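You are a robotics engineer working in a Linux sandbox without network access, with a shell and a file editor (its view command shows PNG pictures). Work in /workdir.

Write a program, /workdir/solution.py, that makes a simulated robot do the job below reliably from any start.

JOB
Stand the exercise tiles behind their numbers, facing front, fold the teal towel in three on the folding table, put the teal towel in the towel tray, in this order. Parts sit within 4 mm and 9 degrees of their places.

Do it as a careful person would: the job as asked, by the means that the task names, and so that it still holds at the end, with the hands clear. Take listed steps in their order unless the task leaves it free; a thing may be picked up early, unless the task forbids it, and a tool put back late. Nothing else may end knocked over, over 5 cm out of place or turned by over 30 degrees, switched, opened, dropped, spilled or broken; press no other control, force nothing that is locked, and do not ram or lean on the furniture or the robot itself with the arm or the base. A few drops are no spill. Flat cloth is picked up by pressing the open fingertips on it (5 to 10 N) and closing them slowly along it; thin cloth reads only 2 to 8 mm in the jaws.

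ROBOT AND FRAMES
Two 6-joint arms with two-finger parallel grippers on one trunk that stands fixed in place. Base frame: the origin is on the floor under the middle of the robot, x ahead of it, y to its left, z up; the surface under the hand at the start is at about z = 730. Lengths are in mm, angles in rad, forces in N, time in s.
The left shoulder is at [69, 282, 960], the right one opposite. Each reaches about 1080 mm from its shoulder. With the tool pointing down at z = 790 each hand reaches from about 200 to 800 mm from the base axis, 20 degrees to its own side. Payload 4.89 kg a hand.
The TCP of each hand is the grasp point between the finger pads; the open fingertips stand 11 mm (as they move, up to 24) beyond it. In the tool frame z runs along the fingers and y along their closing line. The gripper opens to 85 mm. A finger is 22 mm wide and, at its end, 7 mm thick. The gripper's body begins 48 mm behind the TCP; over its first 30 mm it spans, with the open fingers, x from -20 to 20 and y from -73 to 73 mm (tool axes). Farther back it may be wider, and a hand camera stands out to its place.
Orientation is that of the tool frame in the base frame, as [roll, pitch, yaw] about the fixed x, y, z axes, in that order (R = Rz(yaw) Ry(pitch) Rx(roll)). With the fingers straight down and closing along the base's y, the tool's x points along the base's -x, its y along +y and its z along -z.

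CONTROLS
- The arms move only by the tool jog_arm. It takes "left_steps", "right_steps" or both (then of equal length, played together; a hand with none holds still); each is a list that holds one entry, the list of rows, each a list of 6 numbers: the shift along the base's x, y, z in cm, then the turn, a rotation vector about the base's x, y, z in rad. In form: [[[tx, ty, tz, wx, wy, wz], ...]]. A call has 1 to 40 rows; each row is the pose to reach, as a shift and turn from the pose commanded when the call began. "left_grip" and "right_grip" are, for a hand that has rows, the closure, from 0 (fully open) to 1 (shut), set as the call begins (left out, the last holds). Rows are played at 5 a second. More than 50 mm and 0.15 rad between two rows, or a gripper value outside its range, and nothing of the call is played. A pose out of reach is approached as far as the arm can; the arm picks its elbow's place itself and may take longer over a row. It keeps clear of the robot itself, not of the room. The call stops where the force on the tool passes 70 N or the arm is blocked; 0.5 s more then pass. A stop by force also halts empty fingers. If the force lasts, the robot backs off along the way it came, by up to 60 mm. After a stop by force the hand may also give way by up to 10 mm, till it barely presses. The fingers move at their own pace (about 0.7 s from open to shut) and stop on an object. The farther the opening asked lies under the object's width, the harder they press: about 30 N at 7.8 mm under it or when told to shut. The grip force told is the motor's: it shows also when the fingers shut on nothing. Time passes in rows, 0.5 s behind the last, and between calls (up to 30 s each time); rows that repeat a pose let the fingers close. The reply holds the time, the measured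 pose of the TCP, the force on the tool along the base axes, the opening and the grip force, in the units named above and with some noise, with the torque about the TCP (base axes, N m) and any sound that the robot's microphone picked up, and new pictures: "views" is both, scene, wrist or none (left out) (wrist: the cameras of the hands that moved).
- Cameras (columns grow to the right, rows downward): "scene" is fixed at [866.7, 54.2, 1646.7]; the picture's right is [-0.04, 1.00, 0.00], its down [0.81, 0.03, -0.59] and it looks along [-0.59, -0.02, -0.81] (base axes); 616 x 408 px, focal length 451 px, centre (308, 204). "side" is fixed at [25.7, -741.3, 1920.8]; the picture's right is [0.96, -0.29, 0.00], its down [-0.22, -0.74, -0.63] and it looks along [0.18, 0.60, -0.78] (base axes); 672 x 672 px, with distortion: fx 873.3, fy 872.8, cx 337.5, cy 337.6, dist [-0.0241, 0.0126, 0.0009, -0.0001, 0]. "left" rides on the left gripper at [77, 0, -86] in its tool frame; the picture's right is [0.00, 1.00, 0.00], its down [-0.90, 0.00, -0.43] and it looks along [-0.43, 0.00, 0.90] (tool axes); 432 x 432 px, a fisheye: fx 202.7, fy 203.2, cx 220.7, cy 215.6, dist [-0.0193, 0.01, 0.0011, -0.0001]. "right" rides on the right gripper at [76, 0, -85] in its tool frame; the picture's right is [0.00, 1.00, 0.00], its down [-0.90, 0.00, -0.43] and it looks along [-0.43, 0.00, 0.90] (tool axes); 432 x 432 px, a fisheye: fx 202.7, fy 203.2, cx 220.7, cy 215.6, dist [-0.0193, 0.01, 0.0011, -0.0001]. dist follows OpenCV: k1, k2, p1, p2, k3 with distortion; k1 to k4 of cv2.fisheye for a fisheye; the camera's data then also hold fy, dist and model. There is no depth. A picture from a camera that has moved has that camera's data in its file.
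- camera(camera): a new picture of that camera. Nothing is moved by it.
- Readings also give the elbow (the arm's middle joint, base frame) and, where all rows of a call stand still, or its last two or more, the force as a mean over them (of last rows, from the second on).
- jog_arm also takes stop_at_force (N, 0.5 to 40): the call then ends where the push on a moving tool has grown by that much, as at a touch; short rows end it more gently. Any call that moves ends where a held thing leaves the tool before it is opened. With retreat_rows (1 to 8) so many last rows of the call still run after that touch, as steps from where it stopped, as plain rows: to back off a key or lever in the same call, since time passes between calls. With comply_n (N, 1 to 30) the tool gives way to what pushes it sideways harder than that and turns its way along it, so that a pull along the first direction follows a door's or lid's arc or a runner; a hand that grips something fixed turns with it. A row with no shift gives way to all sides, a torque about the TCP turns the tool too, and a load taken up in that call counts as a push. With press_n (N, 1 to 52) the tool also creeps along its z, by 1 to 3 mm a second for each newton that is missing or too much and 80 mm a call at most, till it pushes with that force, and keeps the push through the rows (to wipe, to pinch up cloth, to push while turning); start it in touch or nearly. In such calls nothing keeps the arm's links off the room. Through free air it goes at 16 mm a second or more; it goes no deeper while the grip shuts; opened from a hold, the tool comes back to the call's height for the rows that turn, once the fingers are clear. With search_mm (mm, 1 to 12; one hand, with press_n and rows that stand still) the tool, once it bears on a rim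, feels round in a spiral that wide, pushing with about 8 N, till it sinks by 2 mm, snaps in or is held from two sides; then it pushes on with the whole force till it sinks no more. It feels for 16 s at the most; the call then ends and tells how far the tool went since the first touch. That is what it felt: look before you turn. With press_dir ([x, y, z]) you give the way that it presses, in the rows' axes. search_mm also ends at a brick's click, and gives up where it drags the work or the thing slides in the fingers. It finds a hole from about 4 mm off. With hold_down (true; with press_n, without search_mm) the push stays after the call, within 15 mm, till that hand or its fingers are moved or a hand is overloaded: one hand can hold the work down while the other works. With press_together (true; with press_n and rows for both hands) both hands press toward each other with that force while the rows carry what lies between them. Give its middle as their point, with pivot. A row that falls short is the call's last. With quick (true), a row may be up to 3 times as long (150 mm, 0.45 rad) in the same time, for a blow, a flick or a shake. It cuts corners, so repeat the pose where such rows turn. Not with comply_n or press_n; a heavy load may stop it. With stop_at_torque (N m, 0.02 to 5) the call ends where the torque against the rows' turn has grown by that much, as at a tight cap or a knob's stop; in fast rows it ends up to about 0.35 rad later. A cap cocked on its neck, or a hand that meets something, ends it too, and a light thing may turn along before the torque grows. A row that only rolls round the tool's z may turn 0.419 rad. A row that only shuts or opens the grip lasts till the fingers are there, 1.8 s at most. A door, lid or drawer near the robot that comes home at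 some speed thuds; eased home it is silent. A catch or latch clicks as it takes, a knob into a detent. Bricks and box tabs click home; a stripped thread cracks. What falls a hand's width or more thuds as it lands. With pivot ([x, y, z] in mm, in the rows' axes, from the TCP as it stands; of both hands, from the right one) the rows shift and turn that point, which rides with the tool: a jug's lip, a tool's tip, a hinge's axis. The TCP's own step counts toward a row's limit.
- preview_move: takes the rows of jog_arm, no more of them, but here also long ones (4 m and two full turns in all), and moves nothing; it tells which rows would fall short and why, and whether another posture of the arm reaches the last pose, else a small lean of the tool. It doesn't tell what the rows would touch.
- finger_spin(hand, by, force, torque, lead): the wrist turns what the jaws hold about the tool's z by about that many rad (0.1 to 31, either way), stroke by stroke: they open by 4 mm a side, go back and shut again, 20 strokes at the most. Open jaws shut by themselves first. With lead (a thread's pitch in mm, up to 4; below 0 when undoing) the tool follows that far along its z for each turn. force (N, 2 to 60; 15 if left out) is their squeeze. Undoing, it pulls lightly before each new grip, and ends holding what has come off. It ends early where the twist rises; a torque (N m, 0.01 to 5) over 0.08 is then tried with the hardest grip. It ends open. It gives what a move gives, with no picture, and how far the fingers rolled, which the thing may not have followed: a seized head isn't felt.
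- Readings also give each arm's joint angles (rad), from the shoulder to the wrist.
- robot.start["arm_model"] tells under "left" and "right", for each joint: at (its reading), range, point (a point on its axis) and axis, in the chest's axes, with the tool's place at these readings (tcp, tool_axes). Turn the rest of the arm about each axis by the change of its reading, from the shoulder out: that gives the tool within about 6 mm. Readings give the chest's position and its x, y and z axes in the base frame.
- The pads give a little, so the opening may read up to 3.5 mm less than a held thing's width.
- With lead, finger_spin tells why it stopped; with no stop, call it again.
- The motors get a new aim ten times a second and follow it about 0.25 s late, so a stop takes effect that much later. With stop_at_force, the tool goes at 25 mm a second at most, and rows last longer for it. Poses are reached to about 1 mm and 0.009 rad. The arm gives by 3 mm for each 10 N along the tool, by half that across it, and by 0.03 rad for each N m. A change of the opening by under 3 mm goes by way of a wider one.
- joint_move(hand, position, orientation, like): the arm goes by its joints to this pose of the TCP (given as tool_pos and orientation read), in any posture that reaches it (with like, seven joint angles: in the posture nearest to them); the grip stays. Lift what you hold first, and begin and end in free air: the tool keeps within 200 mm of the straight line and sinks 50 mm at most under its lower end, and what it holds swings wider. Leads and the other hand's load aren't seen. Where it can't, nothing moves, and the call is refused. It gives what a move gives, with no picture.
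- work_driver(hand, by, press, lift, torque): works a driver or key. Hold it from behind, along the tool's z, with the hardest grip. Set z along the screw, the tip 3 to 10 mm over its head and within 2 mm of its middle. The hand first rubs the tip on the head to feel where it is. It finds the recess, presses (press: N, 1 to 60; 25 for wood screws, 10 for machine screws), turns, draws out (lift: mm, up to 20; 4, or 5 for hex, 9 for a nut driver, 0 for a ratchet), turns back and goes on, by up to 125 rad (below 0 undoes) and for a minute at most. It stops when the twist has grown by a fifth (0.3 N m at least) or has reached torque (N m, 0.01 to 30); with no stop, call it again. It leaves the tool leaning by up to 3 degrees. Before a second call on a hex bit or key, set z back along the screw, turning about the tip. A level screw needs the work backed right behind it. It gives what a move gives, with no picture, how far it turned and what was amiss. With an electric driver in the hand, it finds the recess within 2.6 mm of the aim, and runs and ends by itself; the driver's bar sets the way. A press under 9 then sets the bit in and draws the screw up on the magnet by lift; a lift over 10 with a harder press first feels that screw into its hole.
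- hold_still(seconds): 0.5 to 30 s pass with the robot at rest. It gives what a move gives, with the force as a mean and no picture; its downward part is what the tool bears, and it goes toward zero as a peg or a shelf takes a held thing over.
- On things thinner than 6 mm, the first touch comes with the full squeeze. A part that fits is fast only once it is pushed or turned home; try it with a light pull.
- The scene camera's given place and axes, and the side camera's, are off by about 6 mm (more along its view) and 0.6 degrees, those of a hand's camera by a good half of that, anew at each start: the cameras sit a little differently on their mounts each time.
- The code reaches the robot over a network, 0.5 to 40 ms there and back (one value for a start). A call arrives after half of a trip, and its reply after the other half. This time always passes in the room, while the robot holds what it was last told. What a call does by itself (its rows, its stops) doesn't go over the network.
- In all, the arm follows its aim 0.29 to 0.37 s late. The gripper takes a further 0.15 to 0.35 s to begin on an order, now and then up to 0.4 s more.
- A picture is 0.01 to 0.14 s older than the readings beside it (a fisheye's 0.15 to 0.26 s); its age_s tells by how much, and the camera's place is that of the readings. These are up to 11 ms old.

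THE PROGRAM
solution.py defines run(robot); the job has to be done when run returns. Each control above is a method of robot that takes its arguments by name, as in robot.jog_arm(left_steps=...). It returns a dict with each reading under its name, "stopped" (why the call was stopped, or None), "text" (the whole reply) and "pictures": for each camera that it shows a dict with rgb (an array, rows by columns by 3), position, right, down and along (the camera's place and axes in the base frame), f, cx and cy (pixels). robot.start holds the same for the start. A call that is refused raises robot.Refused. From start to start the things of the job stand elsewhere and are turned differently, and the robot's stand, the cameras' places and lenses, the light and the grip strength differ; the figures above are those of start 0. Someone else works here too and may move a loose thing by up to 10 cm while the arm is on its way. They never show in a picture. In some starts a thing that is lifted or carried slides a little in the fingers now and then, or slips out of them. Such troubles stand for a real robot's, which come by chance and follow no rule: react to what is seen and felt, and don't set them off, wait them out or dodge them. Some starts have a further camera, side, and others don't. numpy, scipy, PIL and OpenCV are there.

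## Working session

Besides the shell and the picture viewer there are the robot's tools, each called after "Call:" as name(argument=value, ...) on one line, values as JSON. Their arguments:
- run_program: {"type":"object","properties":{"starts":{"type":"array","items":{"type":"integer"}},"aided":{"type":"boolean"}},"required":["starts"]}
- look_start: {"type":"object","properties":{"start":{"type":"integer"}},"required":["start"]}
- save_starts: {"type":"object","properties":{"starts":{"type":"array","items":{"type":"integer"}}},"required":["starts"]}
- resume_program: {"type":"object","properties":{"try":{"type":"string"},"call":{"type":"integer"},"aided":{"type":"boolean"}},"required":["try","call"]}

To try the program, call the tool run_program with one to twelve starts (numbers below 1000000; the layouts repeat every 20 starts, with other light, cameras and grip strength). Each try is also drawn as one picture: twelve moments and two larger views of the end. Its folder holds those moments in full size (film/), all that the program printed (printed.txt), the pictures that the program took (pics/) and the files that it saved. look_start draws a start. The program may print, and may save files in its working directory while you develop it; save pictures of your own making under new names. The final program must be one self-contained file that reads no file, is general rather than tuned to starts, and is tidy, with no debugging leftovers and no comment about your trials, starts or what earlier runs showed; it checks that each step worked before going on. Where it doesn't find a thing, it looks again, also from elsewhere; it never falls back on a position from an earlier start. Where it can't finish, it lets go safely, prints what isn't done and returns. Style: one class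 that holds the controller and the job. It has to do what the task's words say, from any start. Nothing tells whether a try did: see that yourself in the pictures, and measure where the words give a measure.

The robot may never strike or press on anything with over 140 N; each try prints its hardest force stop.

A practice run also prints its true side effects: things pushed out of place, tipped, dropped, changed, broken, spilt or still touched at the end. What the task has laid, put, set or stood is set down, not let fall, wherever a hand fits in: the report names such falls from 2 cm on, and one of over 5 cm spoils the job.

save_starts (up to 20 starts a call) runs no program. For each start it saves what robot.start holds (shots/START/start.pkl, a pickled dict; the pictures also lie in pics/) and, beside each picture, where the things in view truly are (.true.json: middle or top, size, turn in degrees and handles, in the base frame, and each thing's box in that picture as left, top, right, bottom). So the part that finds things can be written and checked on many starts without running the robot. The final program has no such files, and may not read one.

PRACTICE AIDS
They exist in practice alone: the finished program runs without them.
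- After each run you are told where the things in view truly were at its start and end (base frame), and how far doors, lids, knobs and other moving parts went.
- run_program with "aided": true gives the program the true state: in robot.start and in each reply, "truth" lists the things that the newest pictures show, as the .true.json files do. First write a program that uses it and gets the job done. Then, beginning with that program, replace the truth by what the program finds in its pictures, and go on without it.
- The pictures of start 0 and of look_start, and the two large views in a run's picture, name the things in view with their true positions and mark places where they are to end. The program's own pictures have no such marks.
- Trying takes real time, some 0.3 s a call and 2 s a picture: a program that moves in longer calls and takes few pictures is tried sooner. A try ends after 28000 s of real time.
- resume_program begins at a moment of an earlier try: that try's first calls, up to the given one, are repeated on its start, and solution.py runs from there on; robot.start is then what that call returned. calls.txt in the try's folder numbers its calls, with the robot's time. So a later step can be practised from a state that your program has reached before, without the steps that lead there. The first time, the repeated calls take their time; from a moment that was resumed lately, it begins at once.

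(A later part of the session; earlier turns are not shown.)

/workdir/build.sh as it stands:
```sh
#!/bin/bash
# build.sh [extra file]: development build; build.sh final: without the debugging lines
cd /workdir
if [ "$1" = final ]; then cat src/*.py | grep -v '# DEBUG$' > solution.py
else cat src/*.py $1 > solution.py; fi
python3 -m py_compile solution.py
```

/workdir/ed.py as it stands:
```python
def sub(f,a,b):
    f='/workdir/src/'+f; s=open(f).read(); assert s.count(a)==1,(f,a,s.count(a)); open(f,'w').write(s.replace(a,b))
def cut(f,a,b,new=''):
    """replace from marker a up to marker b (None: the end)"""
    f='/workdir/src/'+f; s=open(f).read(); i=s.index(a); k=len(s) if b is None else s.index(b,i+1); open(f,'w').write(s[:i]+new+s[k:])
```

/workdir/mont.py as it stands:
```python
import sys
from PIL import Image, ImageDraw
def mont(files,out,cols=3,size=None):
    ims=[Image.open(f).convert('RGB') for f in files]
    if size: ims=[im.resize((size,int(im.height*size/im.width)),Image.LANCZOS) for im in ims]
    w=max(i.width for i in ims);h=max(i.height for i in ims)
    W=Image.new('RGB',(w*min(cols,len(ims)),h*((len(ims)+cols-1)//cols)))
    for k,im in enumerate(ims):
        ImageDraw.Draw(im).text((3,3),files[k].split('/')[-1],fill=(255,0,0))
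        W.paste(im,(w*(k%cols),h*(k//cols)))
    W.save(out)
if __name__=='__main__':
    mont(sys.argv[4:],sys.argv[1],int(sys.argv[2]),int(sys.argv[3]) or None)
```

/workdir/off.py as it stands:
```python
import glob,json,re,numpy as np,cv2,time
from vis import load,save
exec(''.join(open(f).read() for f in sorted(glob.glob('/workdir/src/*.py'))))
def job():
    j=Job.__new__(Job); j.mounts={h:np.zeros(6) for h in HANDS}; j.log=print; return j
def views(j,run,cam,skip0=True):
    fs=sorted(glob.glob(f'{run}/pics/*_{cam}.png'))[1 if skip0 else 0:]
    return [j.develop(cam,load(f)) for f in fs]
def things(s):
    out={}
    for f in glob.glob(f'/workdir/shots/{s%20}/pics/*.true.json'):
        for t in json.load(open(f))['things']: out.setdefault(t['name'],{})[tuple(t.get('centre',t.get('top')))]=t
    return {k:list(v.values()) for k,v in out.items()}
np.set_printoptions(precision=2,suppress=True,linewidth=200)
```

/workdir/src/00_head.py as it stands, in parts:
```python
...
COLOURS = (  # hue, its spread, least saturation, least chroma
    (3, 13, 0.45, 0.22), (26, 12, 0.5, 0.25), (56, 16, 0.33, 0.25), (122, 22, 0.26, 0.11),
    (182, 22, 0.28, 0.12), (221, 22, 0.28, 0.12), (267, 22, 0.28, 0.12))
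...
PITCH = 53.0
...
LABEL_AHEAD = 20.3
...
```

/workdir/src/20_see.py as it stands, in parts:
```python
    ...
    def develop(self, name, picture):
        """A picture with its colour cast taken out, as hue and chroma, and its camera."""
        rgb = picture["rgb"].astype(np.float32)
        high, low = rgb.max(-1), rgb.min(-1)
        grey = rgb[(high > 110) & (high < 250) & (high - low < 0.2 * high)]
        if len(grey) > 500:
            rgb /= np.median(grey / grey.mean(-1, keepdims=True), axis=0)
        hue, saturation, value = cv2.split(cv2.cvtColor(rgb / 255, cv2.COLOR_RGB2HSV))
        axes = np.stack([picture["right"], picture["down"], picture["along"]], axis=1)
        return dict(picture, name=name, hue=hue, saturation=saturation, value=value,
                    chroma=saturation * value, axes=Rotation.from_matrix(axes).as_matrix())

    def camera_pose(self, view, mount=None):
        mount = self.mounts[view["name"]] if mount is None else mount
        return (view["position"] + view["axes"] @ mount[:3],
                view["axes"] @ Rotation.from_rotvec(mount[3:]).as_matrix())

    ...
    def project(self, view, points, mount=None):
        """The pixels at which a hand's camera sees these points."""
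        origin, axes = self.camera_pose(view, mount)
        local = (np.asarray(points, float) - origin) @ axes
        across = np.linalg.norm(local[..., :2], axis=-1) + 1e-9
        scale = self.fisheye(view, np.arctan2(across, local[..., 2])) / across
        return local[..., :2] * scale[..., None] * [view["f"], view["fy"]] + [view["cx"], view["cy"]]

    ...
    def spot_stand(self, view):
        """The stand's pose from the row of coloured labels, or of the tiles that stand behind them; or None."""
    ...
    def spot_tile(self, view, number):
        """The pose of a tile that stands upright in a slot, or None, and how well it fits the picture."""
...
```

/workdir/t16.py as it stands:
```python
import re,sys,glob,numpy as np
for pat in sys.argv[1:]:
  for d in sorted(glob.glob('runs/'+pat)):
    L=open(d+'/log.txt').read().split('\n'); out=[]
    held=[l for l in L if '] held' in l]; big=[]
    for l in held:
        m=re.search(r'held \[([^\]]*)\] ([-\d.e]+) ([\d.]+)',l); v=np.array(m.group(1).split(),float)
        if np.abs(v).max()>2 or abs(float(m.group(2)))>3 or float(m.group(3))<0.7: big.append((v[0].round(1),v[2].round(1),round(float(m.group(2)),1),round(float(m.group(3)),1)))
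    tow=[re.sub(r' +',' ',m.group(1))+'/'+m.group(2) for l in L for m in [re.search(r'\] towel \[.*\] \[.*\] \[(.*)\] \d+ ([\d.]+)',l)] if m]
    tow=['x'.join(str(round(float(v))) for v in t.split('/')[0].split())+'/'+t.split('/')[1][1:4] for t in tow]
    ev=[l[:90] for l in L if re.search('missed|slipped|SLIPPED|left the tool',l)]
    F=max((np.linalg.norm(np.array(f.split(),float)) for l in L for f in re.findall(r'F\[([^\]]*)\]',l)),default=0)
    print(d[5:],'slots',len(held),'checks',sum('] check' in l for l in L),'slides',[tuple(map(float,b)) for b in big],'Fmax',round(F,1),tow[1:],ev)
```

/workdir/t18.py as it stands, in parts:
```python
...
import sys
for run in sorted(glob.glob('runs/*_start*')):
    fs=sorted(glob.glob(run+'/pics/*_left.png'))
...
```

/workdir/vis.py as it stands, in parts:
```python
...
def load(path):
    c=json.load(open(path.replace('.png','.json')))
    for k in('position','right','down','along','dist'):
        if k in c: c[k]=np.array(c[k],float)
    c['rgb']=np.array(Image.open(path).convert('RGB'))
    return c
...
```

```bash
cd /workdir; ls shots | wc -l; python3 - <<'E'
from off import *
for f in sorted(glob.glob('runs/028_start102/pics/*_left.png'))[::2]:
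    rgb=load(f)['rgb'].astype(np.float32)
    high,low=rgb.max(-1),rgb.min(-1)
    m=(high>110)&(high<250)
    g2=rgb[m&(high-low<0.4*high)]
    gr=rgb[360:410,200:240].reshape(-1,3)
    print(f[-12:],np.median(g2/g2.mean(-1,keepdims=True),0),np.percentile(g2.max(-1),[50,90]),gr.mean(0)/gr.mean(),gr.mean(), (high>=254).mean())
E
```

```text
40
000_left.png [1.17 0.95 0.88] [184. 243.] [1.19 0.95 0.86] 59.58 0.007619598765432099
006_left.png [1.17 0.95 0.88] [185. 234.] [1.2  0.95 0.85] 52.0105 0.011311514060356654
011_left.png [1.17 0.95 0.87] [182. 234.] [1.2  0.95 0.85] 54.300167 0.03873563957475994
016_left.png [1.17 0.95 0.87] [184. 238.] [1.19 0.96 0.85] 48.5505 0.0616105109739369
026_left.png [1.17 0.95 0.88] [193. 240.] [1.21 0.95 0.83] 36.6375 0.020077803497942387
042_left.png [1.17 0.96 0.88] [157. 208.] [1.21 0.96 0.83] 35.7875 0.003268604252400549
064_left.png [1.17 0.95 0.87] [169. 226.] [1.2  0.95 0.85] 51.338 0.061685528120713304
069_left.png [1.17 0.95 0.88] [178. 220.] [1.21 0.95 0.84] 42.11883 0.013203017832647462
074_left.png [1.17 0.95 0.88] [205. 246.] [1.21 0.96 0.84] 41.352665 0.06330375514403293
079_left.png [1.17 0.95 0.87] [169. 228.] [1.2  0.95 0.84] 46.384167 0.03942686899862826
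```

```bash
cd /workdir && cat > t19.py <<'E'
from off import *
seen={}
for d in sorted(glob.glob('shots/*'))+sorted(glob.glob('runs/*_start*')):
    s=int(re.search(r'(\d+)$',d).group(1))
    for cam in ('left','right'):
        f=f'{d}/pics/000_{cam}.png'
        if (s,cam) in seen or not glob.glob(f): continue
        if d.startswith('runs') and json.load(open(f.replace('.png','.json'))).get('position',[0,0,0])[2]<900: continue
        rgb=load(f)['rgb'].astype(np.float32)
        high,low=rgb.max(-1),rgb.min(-1)
        m=(high>90)&(high<250)
        g2=rgb[m&(high-low<0.4*high)]
        grey=cv2.cvtColor(rgb,cv2.COLOR_RGB2GRAY)
        noise=np.median(np.abs(cv2.Laplacian(grey,cv2.CV_32F))[m])
        gx=np.hypot(cv2.Sobel(grey,cv2.CV_32F,1,0),cv2.Sobel(grey,cv2.CV_32F,0,1))
        inside=np.hypot(*(np.indices(grey.shape)-216))<200
        seen[s,cam]=(*np.median(g2/g2.mean(-1,keepdims=True),0),*np.percentile(grey[inside],[50,90]),(high[inside]>=254).mean(),noise,np.percentile(gx[inside],99.5),f)
A=np.array([v[:-1] for v in seen.values()]); keys=list(seen)
print(len(A))
for k,n in enumerate('r g b med p90 clip noise sharp'.split()):
    o=np.argsort(A[:,k]); print(n,np.percentile(A[:,k],[0,5,25,50,75,95,100]).round(2),'sd',A[:,k].std().round(3),[keys[i] for i in o[:2]],[keys[i] for i in o[-2:]])
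import pickle; pickle.dump(seen,open('/tmp/cams.pkl','wb'))
E
python3 t19.py
```

```text
124
r [0.96 0.97 1.01 1.02 1.04 1.06 1.17] sd 0.03 [(20, 'left'), (211, 'left')] [(217, 'right'), (102, 'left')]
g [0.95 0.98 0.99 0.99 1.   1.   1.01] sd 0.008 [(102, 'left'), (36, 'left')] [(209, 'right'), (41, 'right')]
b [0.88 0.94 0.96 0.98 1.   1.03 1.05] sd 0.029 [(102, 'left'), (14, 'right')] [(20, 'left'), (211, 'left')]
med [103.71 116.31 127.44 135.17 146.02 158.49 170.58] sd 13.195 [(3, 'left'), (102, 'right')] [(117, 'right'), (12, 'right')]
p90 [180.55 193.77 209.87 221.33 233.18 249.02 255.  ] sd 16.202 [(102, 'right'), (18, 'right')] [(207, 'left'), (117, 'right')]
clip [0.   0.   0.   0.   0.03 0.11 0.24] sd 0.049 [(0, 'left'), (11, 'left')] [(37, 'right'), (12, 'right')]
noise [2.66 2.76 3.11 3.41 3.76 4.51 5.37] sd 0.55 [(102, 'right'), (206, 'right')] [(117, 'right'), (219, 'left')]
sharp [264.18 288.98 348.42 387.07 432.83 509.07 560.99] sd 65.13 [(102, 'right'), (209, 'right')] [(31, 'left'), (219, 'left')]
```

Call:
save_starts(starts=[220,221,222,223,224,225,226,227,228,229,230,231,232,233,234,235,236,237,238,239])

```text
shots/220: start.pkl, pics/000_scene.true.json, pics/000_right.true.json, pics/000_left.true.json, pics/000_side.true.json
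shots/221: start.pkl, pics/000_scene.true.json, pics/000_right.true.json, pics/000_left.true.json, pics/000_side.true.json
shots/222: start.pkl, pics/000_scene.true.json, pics/000_right.true.json, pics/000_left.true.json, pics/000_side.true.json
shots/223: start.pkl, pics/000_scene.true.json, pics/000_right.true.json, pics/000_left.true.json, pics/000_side.true.json
shots/224: start.pkl, pics/000_scene.true.json, pics/000_right.true.json, pics/000_left.true.json, pics/000_side.true.json
shots/225: start.pkl, pics/000_scene.true.json, pics/000_right.true.json, pics/000_left.true.json, pics/000_side.true.json
shots/226: start.pkl, pics/000_scene.true.json, pics/000_right.true.json, pics/000_left.true.json, pics/000_side.true.json
shots/227: start.pkl, pics/000_scene.true.json, pics/000_right.true.json, pics/000_left.true.json, pics/000_side.true.json
shots/228: start.pkl, pics/000_scene.true.json, pics/000_right.true.json, pics/000_left.true.json, pics/000_side.true.json
shots/229: start.pkl, pics/000_scene.true.json, pics/000_right.true.json, pics/000_left.true.json, pics/000_side.true.json
shots/230: start.pkl, pics/000_scene.true.json, pics/000_right.true.json, pics/000_left.true.json, pics/000_side.true.json
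shots/231: start.pkl, pics/000_scene.true.json, pics/000_right.true.json, pics/000_left.true.json, pics/000_side.true.json
shots/232: start.pkl, pics/000_scene.true.json, pics/000_right.true.json, pics/000_left.true.json, pics/000_side.true.json
shots/233: start.pkl, pics/000_scene.true.json, pics/000_right.true.json, pics/000_left.true.json, pics/000_side.true.json
shots/234: start.pkl, pics/000_scene.true.json, pics/000_right.true.json, pics/000_left.true.json, pics/000_side.true.json
shots/235: start.pkl, pics/000_scene.true.json, pics/000_right.true.json, pics/000_left.true.json, pics/000_side.true.json
shots/236: start.pkl, pics/000_scene.true.json, pics/000_right.true.json, pics/000_left.true.json, pics/000_side.true.json
shots/237: start.pkl, pics/000_scene.true.json, pics/000_right.true.json, pics/000_left.true.json, pics/000_side.true.json
shots/238: start.pkl, pics/000_scene.true.json, pics/000_right.true.json, pics/000_left.true.json, pics/000_side.true.json
shots/239: start.pkl, pics/000_scene.true.json, pics/000_right.true.json, pics/000_left.true.json, pics/000_side.true.json
```

Call:
save_starts(starts=[240,241,242,243,244,245,246,247,248,249,250,251,252,253,254,255,256,257,258,259])

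```text
shots/240: start.pkl, pics/000_scene.true.json, pics/000_right.true.json, pics/000_left.true.json, pics/000_side.true.json
shots/241: start.pkl, pics/000_scene.true.json, pics/000_right.true.json, pics/000_left.true.json, pics/000_side.true.json
shots/242: start.pkl, pics/000_scene.true.json, pics/000_right.true.json, pics/000_left.true.json, pics/000_side.true.json
shots/243: start.pkl, pics/000_scene.true.json, pics/000_right.true.json, pics/000_left.true.json, pics/000_side.true.json
shots/244: start.pkl, pics/000_scene.true.json, pics/000_right.true.json, pics/000_left.true.json, pics/000_side.true.json
shots/245: start.pkl, pics/000_scene.true.json, pics/000_right.true.json, pics/000_left.true.json, pics/000_side.true.json
shots/246: start.pkl, pics/000_scene.true.json, pics/000_right.true.json, pics/000_left.true.json, pics/000_side.true.json
shots/247: start.pkl, pics/000_scene.true.json, pics/000_right.true.json, pics/000_left.true.json, pics/000_side.true.json
shots/248: start.pkl, pics/000_scene.true.json, pics/000_right.true.json, pics/000_left.true.json, pics/000_side.true.json
shots/249: start.pkl, pics/000_scene.true.json, pics/000_right.true.json, pics/000_left.true.json, pics/000_side.true.json
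shots/250: start.pkl, pics/000_scene.true.json, pics/000_right.true.json, pics/000_left.true.json, pics/000_side.true.json
shots/251: start.pkl, pics/000_scene.true.json, pics/000_right.true.json, pics/000_left.true.json, pics/000_side.true.json
shots/252: start.pkl, pics/000_scene.true.json, pics/000_right.true.json, pics/000_left.true.json, pics/000_side.true.json
shots/253: start.pkl, pics/000_scene.true.json, pics/000_right.true.json, pics/000_left.true.json, pics/000_side.true.json
shots/254: start.pkl, pics/000_scene.true.json, pics/000_right.true.json, pics/000_left.true.json, pics/000_side.true.json
shots/255: start.pkl, pics/000_scene.true.json, pics/000_right.true.json, pics/000_left.true.json, pics/000_side.true.json
shots/256: start.pkl, pics/000_scene.true.json, pics/000_right.true.json, pics/000_left.true.json, pics/000_side.true.json
shots/257: start.pkl, pics/000_scene.true.json, pics/000_right.true.json, pics/000_left.true.json, pics/000_side.true.json
shots/258: start.pkl, pics/000_scene.true.json, pics/000_right.true.json, pics/000_left.true.json, pics/000_side.true.json
shots/259: start.pkl, pics/000_scene.true.json, pics/000_right.true.json, pics/000_left.true.json, pics/000_side.true.json
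```

Call:
save_starts(starts=[260,261,262,263,264,265,266,267,268,269,270,271,272,273,274,275,276,277,278,279])

```text
shots/260: start.pkl, pics/000_scene.true.json, pics/000_right.true.json, pics/000_left.true.json, pics/000_side.true.json
shots/261: start.pkl, pics/000_scene.true.json, pics/000_right.true.json, pics/000_left.true.json, pics/000_side.true.json
shots/262: start.pkl, pics/000_scene.true.json, pics/000_right.true.json, pics/000_left.true.json, pics/000_side.true.json
shots/263: start.pkl, pics/000_scene.true.json, pics/000_right.true.json, pics/000_left.true.json, pics/000_side.true.json
shots/264: start.pkl, pics/000_scene.true.json, pics/000_right.true.json, pics/000_left.true.json, pics/000_side.true.json
shots/265: start.pkl, pics/000_scene.true.json, pics/000_right.true.json, pics/000_left.true.json, pics/000_side.true.json
shots/266: start.pkl, pics/000_scene.true.json, pics/000_right.true.json, pics/000_left.true.json, pics/000_side.true.json
shots/267: start.pkl, pics/000_scene.true.json, pics/000_right.true.json, pics/000_left.true.json, pics/000_side.true.json
shots/268: start.pkl, pics/000_scene.true.json, pics/000_right.true.json, pics/000_left.true.json, pics/000_side.true.json
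shots/269: start.pkl, pics/000_scene.true.json, pics/000_right.true.json, pics/000_left.true.json, pics/000_side.true.json
shots/270: start.pkl, pics/000_scene.true.json, pics/000_right.true.json, pics/000_left.true.json, pics/000_side.true.json
shots/271: start.pkl, pics/000_scene.true.json, pics/000_right.true.json, pics/000_left.true.json, pics/000_side.true.json
shots/272: start.pkl, pics/000_scene.true.json, pics/000_right.true.json, pics/000_left.true.json, pics/000_side.true.json
shots/273: start.pkl, pics/000_scene.true.json, pics/000_right.true.json, pics/000_left.true.json, pics/000_side.true.json
shots/274: start.pkl, pics/000_scene.true.json, pics/000_right.true.json, pics/000_left.true.json, pics/000_side.true.json
shots/275: start.pkl, pics/000_scene.true.json, pics/000_right.true.json, pics/000_left.true.json, pics/000_side.true.json
shots/276: start.pkl, pics/000_scene.true.json, pics/000_right.true.json, pics/000_left.true.json, pics/000_side.true.json
shots/277: start.pkl, pics/000_scene.true.json, pics/000_right.true.json, pics/000_left.true.json, pics/000_side.true.json
shots/278: start.pkl, pics/000_scene.true.json, pics/000_right.true.json, pics/000_left.true.json, pics/000_side.true.json
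shots/279: start.pkl, pics/000_scene.true.json, pics/000_right.true.json, pics/000_left.true.json, pics/000_side.true.json
```

Call:
save_starts(starts=[280,281,282,283,284,285,286,287,288,289,290,291,292,293,294,295,296,297,298,299])

```text
shots/280: start.pkl, pics/000_scene.true.json, pics/000_right.true.json, pics/000_left.true.json, pics/000_side.true.json
shots/281: start.pkl, pics/000_scene.true.json, pics/000_right.true.json, pics/000_left.true.json, pics/000_side.true.json
shots/282: start.pkl, pics/000_scene.true.json, pics/000_right.true.json, pics/000_left.true.json, pics/000_side.true.json
shots/283: start.pkl, pics/000_scene.true.json, pics/000_right.true.json, pics/000_left.true.json, pics/000_side.true.json
shots/284: start.pkl, pics/000_scene.true.json, pics/000_right.true.json, pics/000_left.true.json, pics/000_side.true.json
shots/285: start.pkl, pics/000_scene.true.json, pics/000_right.true.json, pics/000_left.true.json, pics/000_side.true.json
shots/286: start.pkl, pics/000_scene.true.json, pics/000_right.true.json, pics/000_left.true.json, pics/000_side.true.json
shots/287: start.pkl, pics/000_scene.true.json, pics/000_right.true.json, pics/000_left.true.json, pics/000_side.true.json
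shots/288: start.pkl, pics/000_scene.true.json, pics/000_right.true.json, pics/000_left.true.json, pics/000_side.true.json
shots/289: start.pkl, pics/000_scene.true.json, pics/000_right.true.json, pics/000_left.true.json, pics/000_side.true.json
shots/290: start.pkl, pics/000_scene.true.json, pics/000_right.true.json, pics/000_left.true.json, pics/000_side.true.json
shots/291: start.pkl, pics/000_scene.true.json, pics/000_right.true.json, pics/000_left.true.json, pics/000_side.true.json
shots/292: start.pkl, pics/000_scene.true.json, pics/000_right.true.json, pics/000_left.true.json, pics/000_side.true.json
shots/293: start.pkl, pics/000_scene.true.json, pics/000_right.true.json, pics/000_left.true.json, pics/000_side.true.json
shots/294: start.pkl, pics/000_scene.true.json, pics/000_right.true.json, pics/000_left.true.json, pics/000_side.true.json
shots/295: start.pkl, pics/000_scene.true.json, pics/000_right.true.json, pics/000_left.true.json, pics/000_side.true.json
shots/296: start.pkl, pics/000_scene.true.json, pics/000_right.true.json, pics/000_left.true.json, pics/000_side.true.json
shots/297: start.pkl, pics/000_scene.true.json, pics/000_right.true.json, pics/000_left.true.json, pics/000_side.true.json
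shots/298: start.pkl, pics/000_scene.true.json, pics/000_right.true.json, pics/000_left.true.json, pics/000_side.true.json
shots/299: start.pkl, pics/000_scene.true.json, pics/000_right.true.json, pics/000_left.true.json, pics/000_side.true.json
```

```bash
cd /workdir; python3 t19.py
```

```text
284
r [0.94 0.97 1.   1.02 1.04 1.06 1.17] sd 0.029 [(252, 'right'), (259, 'right')] [(289, 'left'), (102, 'left')]
g [0.95 0.98 0.99 0.99 1.   1.01 1.02] sd 0.008 [(102, 'left'), (251, 'right')] [(41, 'right'), (252, 'right')]
b [0.88 0.94 0.97 0.99 1.01 1.03 1.06] sd 0.028 [(102, 'left'), (289, 'left')] [(228, 'left'), (259, 'right')]
med [103.71 114.65 127.5  136.58 145.71 158.82 191.27] sd 13.777 [(3, 'left'), (265, 'right')] [(275, 'left'), (232, 'left')]
p90 [165.18 192.66 209.89 222.12 233.89 251.38 255.  ] sd 17.359 [(265, 'right'), (102, 'right')] [(244, 'left'), (117, 'right')]
clip [0.   0.   0.   0.   0.03 0.16 0.29] sd 0.055 [(0, 'left'), (102, 'right')] [(278, 'left'), (232, 'left')]
noise [2.65 2.77 3.11 3.4  3.76 4.59 5.37] sd 0.546 [(260, 'right'), (102, 'right')] [(232, 'left'), (219, 'left')]
sharp [262.86 295.25 351.18 390.67 432.47 499.39 560.99] sd 61.447 [(277, 'right'), (102, 'right')] [(31, 'left'), (219, 'left')]
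```

```bash
cd /workdir && python3 - <<'E'
from ed import *
sub('20_see.py','''        high, low = rgb.max(-1), rgb.min(-1)
        grey = rgb[(high > 110) & (high < 250) & (high - low < 0.2 * high)]
        if len(grey) > 500:
            rgb /= np.median(grey / grey.mean(-1, keepdims=True), axis=0)
''','''        lit = (rgb.max(-1) > 90) & (rgb.max(-1) < 250)
        for tint in (0.5, 0.25, 0.12):
            grey = rgb[lit & (np.ptp(rgb, axis=-1) < tint * rgb.max(-1))]
            if len(grey) > 500:
                rgb /= np.median(grey / grey.mean(-1, keepdims=True), axis=0)
''')
E
cat > t20.py <<'E'
from off import *
import sys
from multiprocessing import Pool
def one(d):
    s=int(re.search(r'(\d+)$',d).group(1))
    j=job(); j.log=lambda *a:None; j.tiles={}
    v=j.develop('left',load(f'{d}/pics/000_left.png'))
    st=j.spot_stand(v)
    if st is None: return s,None
    j.stand=st
    hs=[];sh=[]
    for n in range(7):
        pts=st[0]+(np.array([((n-3)*PITCH+x,-LABEL_AHEAD+y,0) for x in (-11,-10,10,11) for y in (-5,0,5)]))@st[1].T
        px=j.project(v,pts).round().astype(int).clip(0,431)
        h=v['hue'][px[:,1],px[:,0]]
        h=(h-COLOURS[n][0]+180)%360-180
        hs.append((np.median(h),np.median(v['saturation'][px[:,1],px[:,0]]),np.median(v['chroma'][px[:,1],px[:,0]])))
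        sh.append(j.spot_tile(v,n)[1])
    return s,hs,sh
if __name__=='__main__':
    ds=sorted(glob.glob('shots/*'))+['runs/028_start102']
    R=Pool(4).map(one,ds)
    print('no stand',[r[0] for r in R if r[1] is None])
    R=[r for r in R if r[1] is not None]
    H=np.array([r[1] for r in R]); S=np.array([r[2] for r in R])
    for n in range(7):
        print(n+1,COLOURS[n],'hue',np.percentile(H[:,n,0],[0,2,50,98,100]),'sat',np.percentile(H[:,n,1],[0,2,50]),'chr',np.percentile(H[:,n,2],[0,2,50]),'tile found',(S[:,n]>0.5).mean())
    print([r for r in R if r[0]==102])
E
nproc; time python3 t20.py
python3 mont.py pics/m.png 3 400 shots/{289,232,278,275,219,244}/pics/000_left.png
```

```text
2
no stand []
1 (3, 13, 0.45, 0.22) hue [-0.98 -0.92  0.04  0.99  1.68] sat [0.53 0.55 0.6 ] chr [0.4  0.41 0.47] tile found 0.9834710743801653
2 (26, 12, 0.5, 0.25) hue [-0.81 -0.67  1.36  6.92  9.35] sat [0.52 0.57 0.63] chr [0.45 0.48 0.54] tile found 0.9586776859504132
3 (56, 16, 0.33, 0.25) hue [-7.77 -7.15 -5.3   2.73  4.86] sat [0.55 0.56 0.63] chr [0.46 0.48 0.54] tile found 0.9917355371900827
4 (122, 22, 0.26, 0.11) hue [-10.78  -8.11  -2.96   0.51   2.97] sat [0.31 0.32 0.37] chr [0.17 0.19 0.22] tile found 0.9504132231404959
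5 (182, 22, 0.28, 0.12) hue [-5.24 -3.16 -0.4   1.84  2.16] sat [0.34 0.37 0.47] chr [0.19 0.2  0.28] tile found 1.0
6 (221, 22, 0.28, 0.12) hue [0.07 0.58 2.19 4.57 6.35] sat [0.25 0.31 0.48] chr [0.15 0.19 0.32] tile found 0.9752066115702479
7 (267, 22, 0.28, 0.12) hue [ 0.83  1.01  4.37 14.25 19.35] sat [0.27 0.28 0.41] chr [0.12 0.14 0.24] tile found 1.0
[(102, [(np.float32(0.2820282), np.float32(0.63171333), np.float32(0.42378557)), (np.float32(0.6522217), np.float32(0.6860694), np.float32(0.5327113)), (np.float32(-4.7966766), np.float32(0.63986063), np.float32(0.5043595)), (np.float32(-4.0672226), np.float32(0.3920809), np.float32(0.2061202)), (np.float32(0.7542496), np.float32(0.4926775), np.float32(0.2613382)), (np.float32(3.3236847), np.float32(0.5148883), np.float32(0.28970724)), (np.float32(3.3554535), np.float32(0.48615077), np.float32(0.24405402))], [np.float64(1.0), np.float64(1.0), np.float64(1.0), np.float64(1.0), np.float64(0.7857142857142857), np.float64(1.0), np.float64(0.875)])]
real	0m51.996s
user	1m38.142s
sys	0m0.943s
```

View /workdir/pics/m.png

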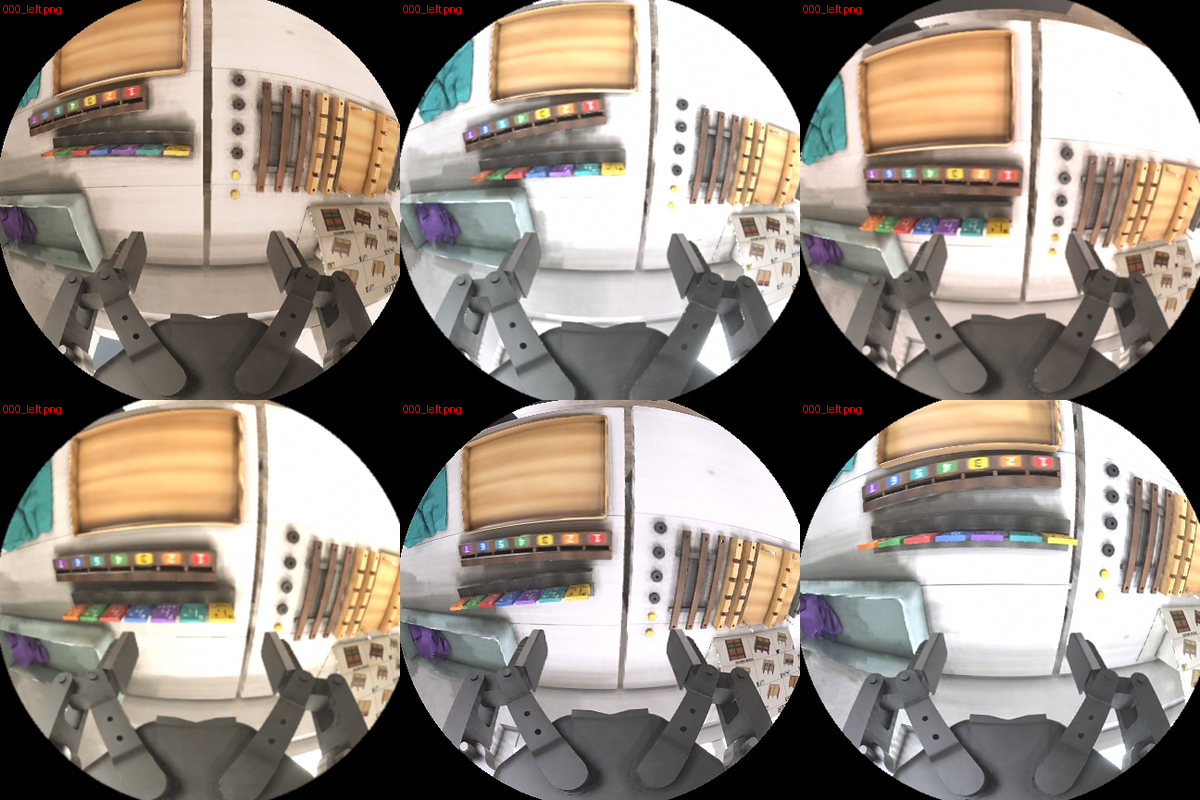

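```bash
cd /workdir && ./build.sh empty.py
```

```text
(no output)
```

Call:
run_program(starts=[102,232,289,244,275])

```text
start 102: the program ran to its end; ended at 566 s after 294 calls; force stops 0; side effects: none; picture: runs/034_start102/film.png
truly, at the start (base frame, mm): exercise stand middle [592.0, 13.0, 743.0], turned -93.0 degrees; exercise tile middle [684.0, 15.0, 777.0], turned -90.0 degrees; exercise tile middle [684.0, -91.0, 777.0], turned -90.0 degrees; exercise tile middle [684.0, 227.0, 777.0], turned -90.0 degrees; exercise tile middle [684.0, -38.0, 777.0], turned -90.0 degrees; exercise tile middle [684.0, 174.0, 777.0], turned -90.0 degrees; exercise tile middle [684.0, 68.0, 777.0], turned -90.0 degrees; exercise tile middle [684.0, 121.0, 777.0], turned -90.0 degrees; teal towel middle [401.0, -301.0, 750.0], its own corners [[399.0, -327.0, 733.0], [468.0, -403.0, 737.0], [486.0, -181.0, 743.0], [222.0, -241.0, 733.0]], 33% lying open; folding table top [635.0, -445.0, 730.0], turned -90.0 degrees; towel tray top [395.0, 75.0, 735.0], turned -90.0 degrees; tile holder middle [680.0, 68.0, 743.0], turned -90.0 degrees; purple shorts middle [851.0, -478.0, 768.0], its own corners (two of the hem, then the upper outer ends) [[807.0, -464.0, 736.0], [805.0, -595.0, 736.0], [909.0, -602.0, 741.0], [947.0, -457.0, 737.0]], the middle of its top edge [865.0, -556.0, 736.0], 18% lying open; wash basket middle [869.0, -350.0, 772.0], turned -95.0 degrees; towel tray middle [395.0, 75.0, 745.0], turned -90.0 degrees; thumb nut middle [633.0, 355.0, 737.0], turned -90.0 degrees
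truly, at the end (base frame, mm): exercise stand middle [592.0, 13.0, 743.0], turned -93.0 degrees; exercise tile middle [605.0, 171.0, 777.0], turned -93.0 degrees; exercise tile middle [602.0, 119.0, 777.0], turned -93.0 degrees; exercise tile middle [599.0, 65.0, 777.0], turned -94.0 degrees; exercise tile middle [596.0, 12.0, 777.0], turned -93.0 degrees; exercise tile middle [592.0, -41.0, 777.0], turned -93.0 degrees; exercise tile middle [590.0, -94.0, 777.0], turned -93.0 degrees; exercise tile middle [586.0, -147.0, 777.0], turned -93.0 degrees; teal towel middle [397.0, 84.0, 744.0], its own corners [[336.0, -61.0, 746.0], [331.0, 225.0, 746.0], [472.0, 228.0, 749.0], [473.0, -64.0, 738.0]], 34% lying open; folding table top [635.0, -445.0, 730.0], turned -90.0 degrees; towel tray top [395.0, 75.0, 735.0], turned -90.0 degrees; side rail middle [650.0, 555.0, 747.0], turned -90.0 degrees; keeper strip middle [650.0, 510.0, 746.0], turned -90.0 degrees; side rail middle [650.0, 605.0, 747.0], turned -90.0 degrees; thumb nut middle [525.0, 355.0, 737.0], turned -90.0 degrees; keeper strip middle [650.0, 462.0, 746.0], turned -90.0 degrees
The job is done.

start 232: the program ran to its end; ended at 499 s after 275 calls; force stops 0; side effects: none; picture: runs/034_start232/film.png
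truly, at the start (base frame, mm): exercise stand middle [525.0, 190.0, 743.0], turned -84.0 degrees; exercise tile middle [629.0, 183.0, 777.0], turned -89.0 degrees; exercise tile middle [632.0, 77.0, 777.0], turned -89.0 degrees; exercise tile middle [624.0, 395.0, 777.0], turned -89.0 degrees; exercise tile middle [631.0, 130.0, 777.0], turned -89.0 degrees; exercise tile middle [626.0, 342.0, 777.0], turned -89.0 degrees; exercise tile middle [628.0, 236.0, 777.0], turned -89.0 degrees; exercise tile middle [627.0, 289.0, 777.0], turned -89.0 degrees; teal towel middle [351.0, -101.0, 750.0], its own corners [[349.0, -127.0, 733.0], [418.0, -203.0, 737.0], [436.0, 19.0, 743.0], [172.0, -41.0, 733.0]], 33% lying open; folding table top [585.0, -245.0, 730.0], turned -90.0 degrees; towel tray top [345.0, 275.0, 735.0], turned -90.0 degrees; tile holder middle [624.0, 236.0, 743.0], turned -89.0 degrees; wash basket middle [806.0, -127.0, 772.0], turned -89.0 degrees; thumb nut middle [583.0, 555.0, 737.0], turned -90.0 degrees; thumb nut middle [637.0, 555.0, 737.0], turned -90.0 degrees; thumb nut middle [529.0, 555.0, 737.0], turned -90.0 degrees
truly, at the end (base frame, mm): exercise stand middle [526.0, 190.0, 743.0], turned -84.0 degrees; exercise tile middle [513.0, 348.0, 777.0], turned -84.0 degrees; exercise tile middle [518.0, 295.0, 777.0], turned -84.0 degrees; exercise tile middle [524.0, 243.0, 777.0], turned -84.0 degrees; exercise tile middle [530.0, 190.0, 777.0], turned -84.0 degrees; exercise tile middle [536.0, 138.0, 777.0], turned -84.0 degrees; exercise tile middle [541.0, 85.0, 777.0], turned -84.0 degrees; exercise tile middle [547.0, 32.0, 777.0], turned -84.0 degrees; teal towel middle [351.0, 277.0, 744.0], its own corners [[283.0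, 138.0, 749.0], [288.0, 421.0, 745.0], [428.0, 423.0, 752.0], [428.0, 129.0, 744.0]], 34% lying open; folding table top [585.0, -245.0, 730.0], turned -90.0 degrees; towel tray top [345.0, 275.0, 735.0], turned -90.0 degrees; thumb nut middle [475.0, 555.0, 737.0], turned -90.0 degrees; thumb nut middle [529.0, 555.0, 737.0], turned -90.0 degrees; thumb nut middle [583.0, 555.0, 737.0], turned -90.0 degrees; keeper strip middle [600.0, 614.0, 746.0], turned -90.0 degrees; stopwatch middle [601.0, -630.0, 739.0], turned -82.0 degrees
The job is done.

start 289: the program ran to its end; ended at 515 s after 296 calls; force stops 0; side effects: none; picture: runs/034_start289/film.png
truly, at the start (base frame, mm): exercise stand middle [512.0, 173.0, 743.0], turned -89.0 degrees; exercise tile middle [606.0, 220.0, 777.0], turned -94.0 degrees; exercise tile middle [598.0, 114.0, 777.0], turned -94.0 degrees; exercise tile middle [622.0, 432.0, 777.0], turned -94.0 degrees; exercise tile middle [602.0, 167.0, 777.0], turned -94.0 degrees; exercise tile middle [618.0, 379.0, 777.0], turned -94.0 degrees; exercise tile middle [610.0, 273.0, 777.0], turned -94.0 degrees; exercise tile middle [614.0, 326.0, 777.0], turned -94.0 degrees; teal towel middle [351.0, -101.0, 750.0], its own corners [[349.0, -127.0, 733.0], [418.0, -203.0, 737.0], [436.0, 19.0, 743.0], [172.0, -41.0, 733.0]], 33% lying open; folding table top [585.0, -245.0, 730.0], turned -90.0 degrees; towel tray top [345.0, 275.0, 735.0], turned -90.0 degrees; thumb nut middle [637.0, 555.0, 737.0], turned -90.0 degrees; thumb nut middle [583.0, 555.0, 737.0], turned -90.0 degrees; press cap middle [688.0, 555.0, 738.0], turned -90.0 degrees; keeper strip middle [600.0, 614.0, 746.0], turned -90.0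 degrees; press cap middle [736.0, 555.0, 738.0], turned -90.0 degrees
truly, at the end (base frame, mm): exercise stand middle [512.0, 171.0, 743.0], turned -89.0 degrees; exercise tile middle [514.0, 330.0, 777.0], turned -89.0 degrees; exercise tile middle [515.0, 277.0, 777.0], turned -89.0 degrees; exercise tile middle [516.0, 223.0, 777.0], turned -89.0 degrees; exercise tile middle [515.0, 171.0, 777.0], turned -89.0 degrees; exercise tile middle [516.0, 118.0, 777.0], turned -89.0 degrees; exercise tile middle [517.0, 65.0, 777.0], turned -89.0 degrees; exercise tile middle [517.0, 12.0, 777.0], turned -89.0 degrees; teal towel middle [348.0, 274.0, 745.0], its own corners [[285.0, 133.0, 748.0], [285.0, 413.0, 745.0], [420.0, 422.0, 755.0], [430.0, 132.0, 757.0]], 34% lying open; folding table top [585.0, -245.0, 730.0], turned -90.0 degrees; towel tray top [345.0, 275.0, 735.0], turned -90.0 degrees; thumb nut middle [475.0, 555.0, 737.0], turned -90.0 degrees; thumb nut middle [529.0, 555.0, 737.0], turned -90.0 degrees; thumb nut middle [583.0, 555.0, 737.0], turned -90.0 degrees; keeper strip middle [600.0, 614.0, 746.0], turned -90.0 degrees; stopwatch middle [601.0, -630.0, 739.0], turned -82.0 degrees
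The job is done.

start 244: the program ran to its end; ended at 783 s after 453 calls; force stops 0; side effects: none; picture: runs/034_start244/film.png
truly, at the start (base frame, mm): exercise stand middle [510.0, 55.0, 743.0], turned -88.0 degrees; exercise tile middle [613.0, 21.0, 777.0], turned -91.0 degrees; exercise tile middle [611.0, -85.0, 777.0], turned -91.0 degrees; exercise tile middle [618.0, 233.0, 777.0], turned -91.0 degrees; exercise tile middle [612.0, -32.0, 777.0], turned -91.0 degrees; exercise tile middle [617.0, 180.0, 777.0], turned -91.0 degrees; exercise tile middle [615.0, 74.0, 777.0], turned -91.0 degrees; exercise tile middle [616.0, 127.0, 777.0], turned -91.0 degrees; teal towel middle [351.0, -301.0, 750.0], its own corners [[349.0, -327.0, 733.0], [418.0, -402.0, 737.0], [436.0, -181.0, 743.0], [172.0, -241.0, 733.0]], 33% lying open; folding table top [585.0, -445.0, 730.0], turned -90.0 degrees; towel tray top [345.0, 75.0, 735.0], turned -90.0 degrees; tile holder middle [611.0, 74.0, 743.0], turned -91.0 degrees; press cap middle [688.0, 355.0, 738.0], turned -90.0 degrees; thumb nut middle [637.0, 355.0, 737.0], turned -90.0 degrees; press cap middle [736.0, 355.0, 738.0], turned -90.0 degrees; thumb nut middle [583.0, 355.0, 737.0], turned -90.0 degrees
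truly, at the end (base frame, mm): exercise stand middle [510.0, 55.0, 743.0], turned -88.0 degrees; exercise tile middle [508.0, 213.0, 777.0], turned -88.0 degrees; exercise tile middle [511.0, 160.0, 777.0], turned -88.0 degrees; exercise tile middle [512.0, 107.0, 777.0], turned -88.0 degrees; exercise tile middle [514.0, 54.0, 777.0], turned -87.0 degrees; exercise tile middle [515.0, 1.0, 777.0], turned -88.0 degrees; exercise tile middle [517.0, -52.0, 777.0], turned -88.0 degrees; exercise tile middle [519.0, -105.0, 777.0], turned -88.0 degrees; teal towel middle [349.0, 82.0, 746.0], its own corners [[283.0, -56.0, 752.0], [290.0, 227.0, 750.0], [435.0, 223.0, 745.0], [430.0, -66.0, 748.0]], 35% lying open; folding table top [585.0, -445.0, 730.0], turned -90.0 degrees; towel tray top [345.0, 75.0, 735.0], turned -90.0 degrees; side rail middle [600.0, 555.0, 747.0], turned -90.0 degrees; keeper strip middle [600.0, 510.0, 746.0], turned -90.0 degrees; side rail middle [600.0, 605.0, 747.0], turned -90.0 degrees; keeper strip middle [600.0, 462.0, 746.0], turned -90.0 degrees; strip rest middle [600.0, 462.0, 736.0], turned -90.0 degrees
Stopped: tile 2 is not to be seen.
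Not done: stand the tiles behind their numbers.

start 275: the program ran to its end; ended at 471 s after 246 calls; force stops 0; side effects: none; picture: runs/034_start275/film.png
truly, at the start (base frame, mm): exercise stand middle [533.0, 212.0, 743.0], turned -92.0 degrees; exercise tile middle [618.0, 198.0, 777.0], turned -90.0 degrees; exercise tile middle [618.0, 92.0, 777.0], turned -90.0 degrees; exercise tile middle [617.0, 410.0, 777.0], turned -90.0 degrees; exercise tile middle [618.0, 145.0, 777.0], turned -90.0 degrees; exercise tile middle [618.0, 357.0, 777.0], turned -90.0 degrees; exercise tile middle [618.0, 251.0, 777.0], turned -90.0 degrees; exercise tile middle [618.0, 304.0, 777.0], turned -90.0 degrees; teal towel middle [351.0, -101.0, 750.0], its own corners [[349.0, -127.0, 733.0], [418.0, -203.0, 737.0], [436.0, 19.0, 743.0], [172.0, -41.0, 733.0]], 33% lying open; folding table top [585.0, -245.0, 730.0], turned -90.0 degrees; towel tray top [345.0, 275.0, 735.0], turned -90.0 degrees; tile holder middle [614.0, 251.0, 743.0], turned -90.0 degrees; thumb nut middle [529.0, 555.0, 737.0], turned -90.0 degrees; thumb nut middle [475.0, 555.0, 737.0], turned -90.0 degrees; thumb nut middle [583.0, 555.0, 737.0], turned -90.0 degrees; towel tray middle [345.0, 275.0, 745.0], turned -90.0 degrees
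truly, at the end (base frame, mm): exercise stand middle [533.0, 211.0, 743.0], turned -92.0 degrees; exercise tile middle [541.0, 369.0, 777.0], turned -92.0 degrees; exercise tile middle [540.0, 316.0, 777.0], turned -92.0 degrees; exercise tile middle [538.0, 263.0, 777.0], turned -92.0 degrees; exercise tile middle [538.0, 210.0, 777.0], turned -92.0 degrees; exercise tile middle [535.0, 157.0, 777.0], turned -92.0 degrees; exercise tile middle [533.0, 104.0, 777.0], turned -92.0 degrees; exercise tile middle [533.0, 51.0, 777.0], turned -92.0 degrees; teal towel middle [346.0, 280.0, 744.0], its own corners [[286.0, 138.0, 758.0], [281.0, 426.0, 745.0], [422.0, 427.0, 756.0], [424.0, 134.0, 746.0]], 33% lying open; folding table top [585.0, -245.0, 730.0], turned -90.0 degrees; towel tray top [345.0, 275.0, 735.0], turned -90.0 degrees; thumb nut middle [475.0, 555.0, 737.0], turned -90.0 degrees; thumb nut middle [529.0, 555.0, 737.0], turned -90.0 degrees; thumb nut middle [583.0, 555.0, 737.0], turned -90.0 degrees; keeper strip middle [600.0, 614.0, 746.0], turned -90.0 degrees; stopwatch middle [601.0, -630.0, 739.0], turned -82.0 degrees
The job is done.
```

```bash
cd /workdir; python3 t16.py '029_*' | cut -c1-260; for r in runs/029_*; do echo $r; grep "over slot" $r/log.txt | sed 's/.*over slot//' | awk '{printf "%s ", $0}' | sed 's/stand//g; s/  */ /g' | cut -c1-400; echo; done
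```

```text
runs/029_*
grep: runs/029_*/log.txt: No such file or directory
```

```bash
cd /workdir && python3 t16.py '034_*' | cut -c1-300; for r in runs/034_*; do echo $r; grep "over slot" $r/log.txt | sed 's/.*over slot//' | awk '{printf "%s ", $0}' | sed 's/stand//g; s/  */ /g' | cut -c1-400; done; grep -n "stands\|] tile \|STEP" runs/034_start244/log.txt | cut -c1-150
```

```text
034_start102 slots 8 checks 7 slides [(-2.4, -0.6, -9.3, 0.8), (2.4, -0.6, 7.2, 1.0)] Fmax 12.1 ['294x307/.94', '326x306/.94', '332x313/.91', '310x304/.96', '159x311/.95', '157x303/.95'] []
034_start232 slots 8 checks 7 slides [(-2.2, 0.5, -9.2, 0.8), (1.9, -0.3, 5.6, 1.0)] Fmax 12.8 ['292x332/.85', '311x303/.96', '159x308/.95', '158x303/.95'] []
034_start244 slots 7 checks 8 slides [] Fmax 13.6 ['158x230/.71', '270x234/.67', '158x232/.71', '270x235/.67', '158x230/.71', '271x235/.67', '156x230/.71', '273x232/.67', '228x421/.66', '228x419/.66', '226x419/.66', '226x422/.66', '226x420/.66', '225x423/.66', '191x421/.74', '186x421/.74', '191x420/
034_start275 slots 7 checks 7 slides [(0.5, 3.4, -1.0, 1.0)] Fmax 13.8 ['293x308/.94', '310x300/.97', '160x310/.95', '156x306/.96'] []
034_start289 slots 7 checks 7 slides [(0.7, 4.4, -1.3, 1.0)] Fmax 14.5 ['290x316/.89', '310x300/.97', '156x304/.96', '158x304/.94'] []
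runs/034_start102
 1 [-0.05 -0.11 -0. ] 0.9791666666666666 2 [0.15 0.34 0. ] 0.9583333333333334 2 [ 0.12 -0.12 -0. ] 0.9375 3 [-0.5 -0.1 0. ] 1.0 4 [ 0.58 0.3 -0. ] 1.0 5 [-0.11 -0.05 -0. ] 1.0 6 [ 0.07 -0.17 -0. ] 0.96875 7 [ 0.02 -0.01 -0. ] 1.0 
runs/034_start232
 1 [-0.21 -0.25 0. ] 0.6458333333333334 2 [-0.06 0.02 0. ] 0.9583333333333334 3 [0.08 0.56 0. ] 1.0 4 [-0.04 -0.12 0. ] 1.0 4 [ 0.17 -0.03 0. ] 1.0 5 [-0.31 -0.06 0. ] 1.0 6 [0.12 0.34 0. ] 1.0 7 [-0.14 -0.1 -0. ] 1.0 
runs/034_start244
 1 [ 0.12 0.21 -0. ] 0.6875 2 [-0.08 0.05 -0. ] 0.9791666666666666 3 [ 0.04 -0.04 0. ] 1.0 4 [-0.31 -0.19 0. ] 1.0 5 [0.1 0.06 0. ] 1.0 6 [ 0.37 -0.1 -0. ] 1.0 7 [-0.14 -0.15 -0. ] 1.0 
runs/034_start275
 1 [ 0.02 -0.03 -0. ] 1.0 2 [0.15 0.06 0. ] 1.0 3 [ 0.21 -0.06 0. ] 1.0 4 [-0.13 0.25 -0. ] 1.0 5 [ 0.54 -0.02 0. ] 1.0 6 [0.24 0.27 0. ] 1.0 7 [-0.62 -0.11 -0. ] 1.0 
runs/034_start289
 1 [-0.06 -0.11 -0. ] 0.9583333333333334 2 [-0.07 0.2 -0. ] 0.9375 3 [ 0.17 -0.04 0. ] 1.0 4 [ 1.74 -0.1 -0. ] 1.0 5 [-0.14 -0.1 0. ] 1.0 6 [ 0.1 0.08 -0. ] 1.0 7 [-0.46 -0.38 -0. ] 1.0 
15:[13 21.0] tile 1 [613.35  20.99 777.  ] 0.9583333333333334
43:[32 51.1] tile 2 [610.65 -84.99 777.  ] 1.0
71:[51 80.2] tile 3 [618.46 233.12 777.  ] 1.0
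101:[71 109.1] tile 4 [611.87 -31.51 777.  ] 1.0
129:[90 137.8] tile 5 [617.21 180.43 777.  ] 1.0
135:[94 141.3] tile 5 [617.6  180.36 777.  ] 1.0
163:[113 170.3] tile 6 [614.52  74.12 777.  ] 1.0
191:[132 199.3] tile 7 [615.81 127.3  777.  ] 1.0
221:[153 232.0] stands 1 [ 1.99 -2.04 -0.1 ] [-2.28  2.61 -1.51] 0.88 0.226
222:[153 232.0] stands 2 [-0.65  0.1   0.47] [-0.58  2.03 -0.74] 0.89 0.187
223:[153 232.0] stands 3 [-1.06  1.04  0.19] [ 1.   -0.64  0.09] 0.89 0.014
224:[153 232.0] stands 4 [0.41 0.98 0.53] [-0.74 -1.33 -0.61] 0.89 0.261
225:[153 232.0] stands 5 [ 0.17 -1.86  0.94] [0.01 1.44 0.51] 0.89 0.284
226:[153 232.0] stands 6 [-0.43 -2.34  1.1 ] [0.41 1.93 1.21] 0.96 0.293
227:[153 232.0] stands 7 [-0.63 -1.07  0.61] [0.71 0.32 0.94] 0.89 0.264
241:[161 242.4] STEP 0 folds 0 opened False setbacks 0
260:[173 255.4] STEP 1 folds 0 opened False setbacks 0
279:[185 267.6] STEP 2 folds 0 opened False setbacks 1
298:[197 280.0] STEP 3 folds 0 opened False setbacks 2
316:[210 300.5] STEP 4 folds 0 opened False setbacks 2
342:[232 354.9] STEP 5 folds 0 opened False setbacks 3
369:[251 388.8] STEP 6 folds 0 opened False setbacks 4
389:[263 399.7] STEP 7 folds 0 opened False setbacks 5
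415:[285 449.9] STEP 8 folds 0 opened False setbacks 6
435:[297 460.9] STEP 9 folds 0 opened False setbacks 7
455:[309 471.9] STEP 10 folds 0 opened False setbacks 8
481:[331 522.2] STEP 11 folds 0 opened False setbacks 9
508:[351 574.8] STEP 12 folds 0 opened True setbacks 10
535:[371 627.6] STEP 13 folds 1 opened True setbacks 10
557:[387 664.2] STEP 14 folds 2 opened True setbacks 10
584:[408 708.2] STEP 15 folds 2 opened True setbacks 10
593:[414 714.4] stands 1 [ 1.39 -1.7  -0.59] [-2.11  2.47 -1.16] 0.89 0.221
594:[414 714.4] stands 2 [-2.19  0.92 -7.7 ] [-4.08  4.41 -2.51] 0.77 0.223
595:[414 714.4] stands 3 [-0.67  0.57  0.13] [ 0.4   0.27 -0.64] 0.82 0.048
596:[414 714.4] stands 4 [ 0.53  1.26 -0.21] [-0.02 -1.61  0.23] 0.98 0.281
597:[414 714.4] stands 5 [ 0.89 -1.21 -0.25] [-0.37  1.1   0.72] 0.88 0.238
598:[414 714.4] stands 6 [ 0.75 -1.79  0.12] [-0.23  2.13  1.14] 0.96 0.293
599:[414 714.4] stands 7 [ 0.2  -0.73 -0.31] [0.51 0.42 0.92] 0.89 0.248
614:[427 734.8] tile 1 None 0.5
619:[431 742.3] tile 1 [507.94 212.59 777.  ] 1.0
622:[433 744.1] tile 2 None 0.5
627:[437 751.8] tile 2 None 0.5
632:[441 759.4] tile 2 None 0.5
637:[445 766.9] tile 2 [747.22 573.4  776.9 ] 0.5357142857142857
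640:[447 770.9] tile 2 None 0.5
645:[451 778.0] tile 2 None 0.5
```

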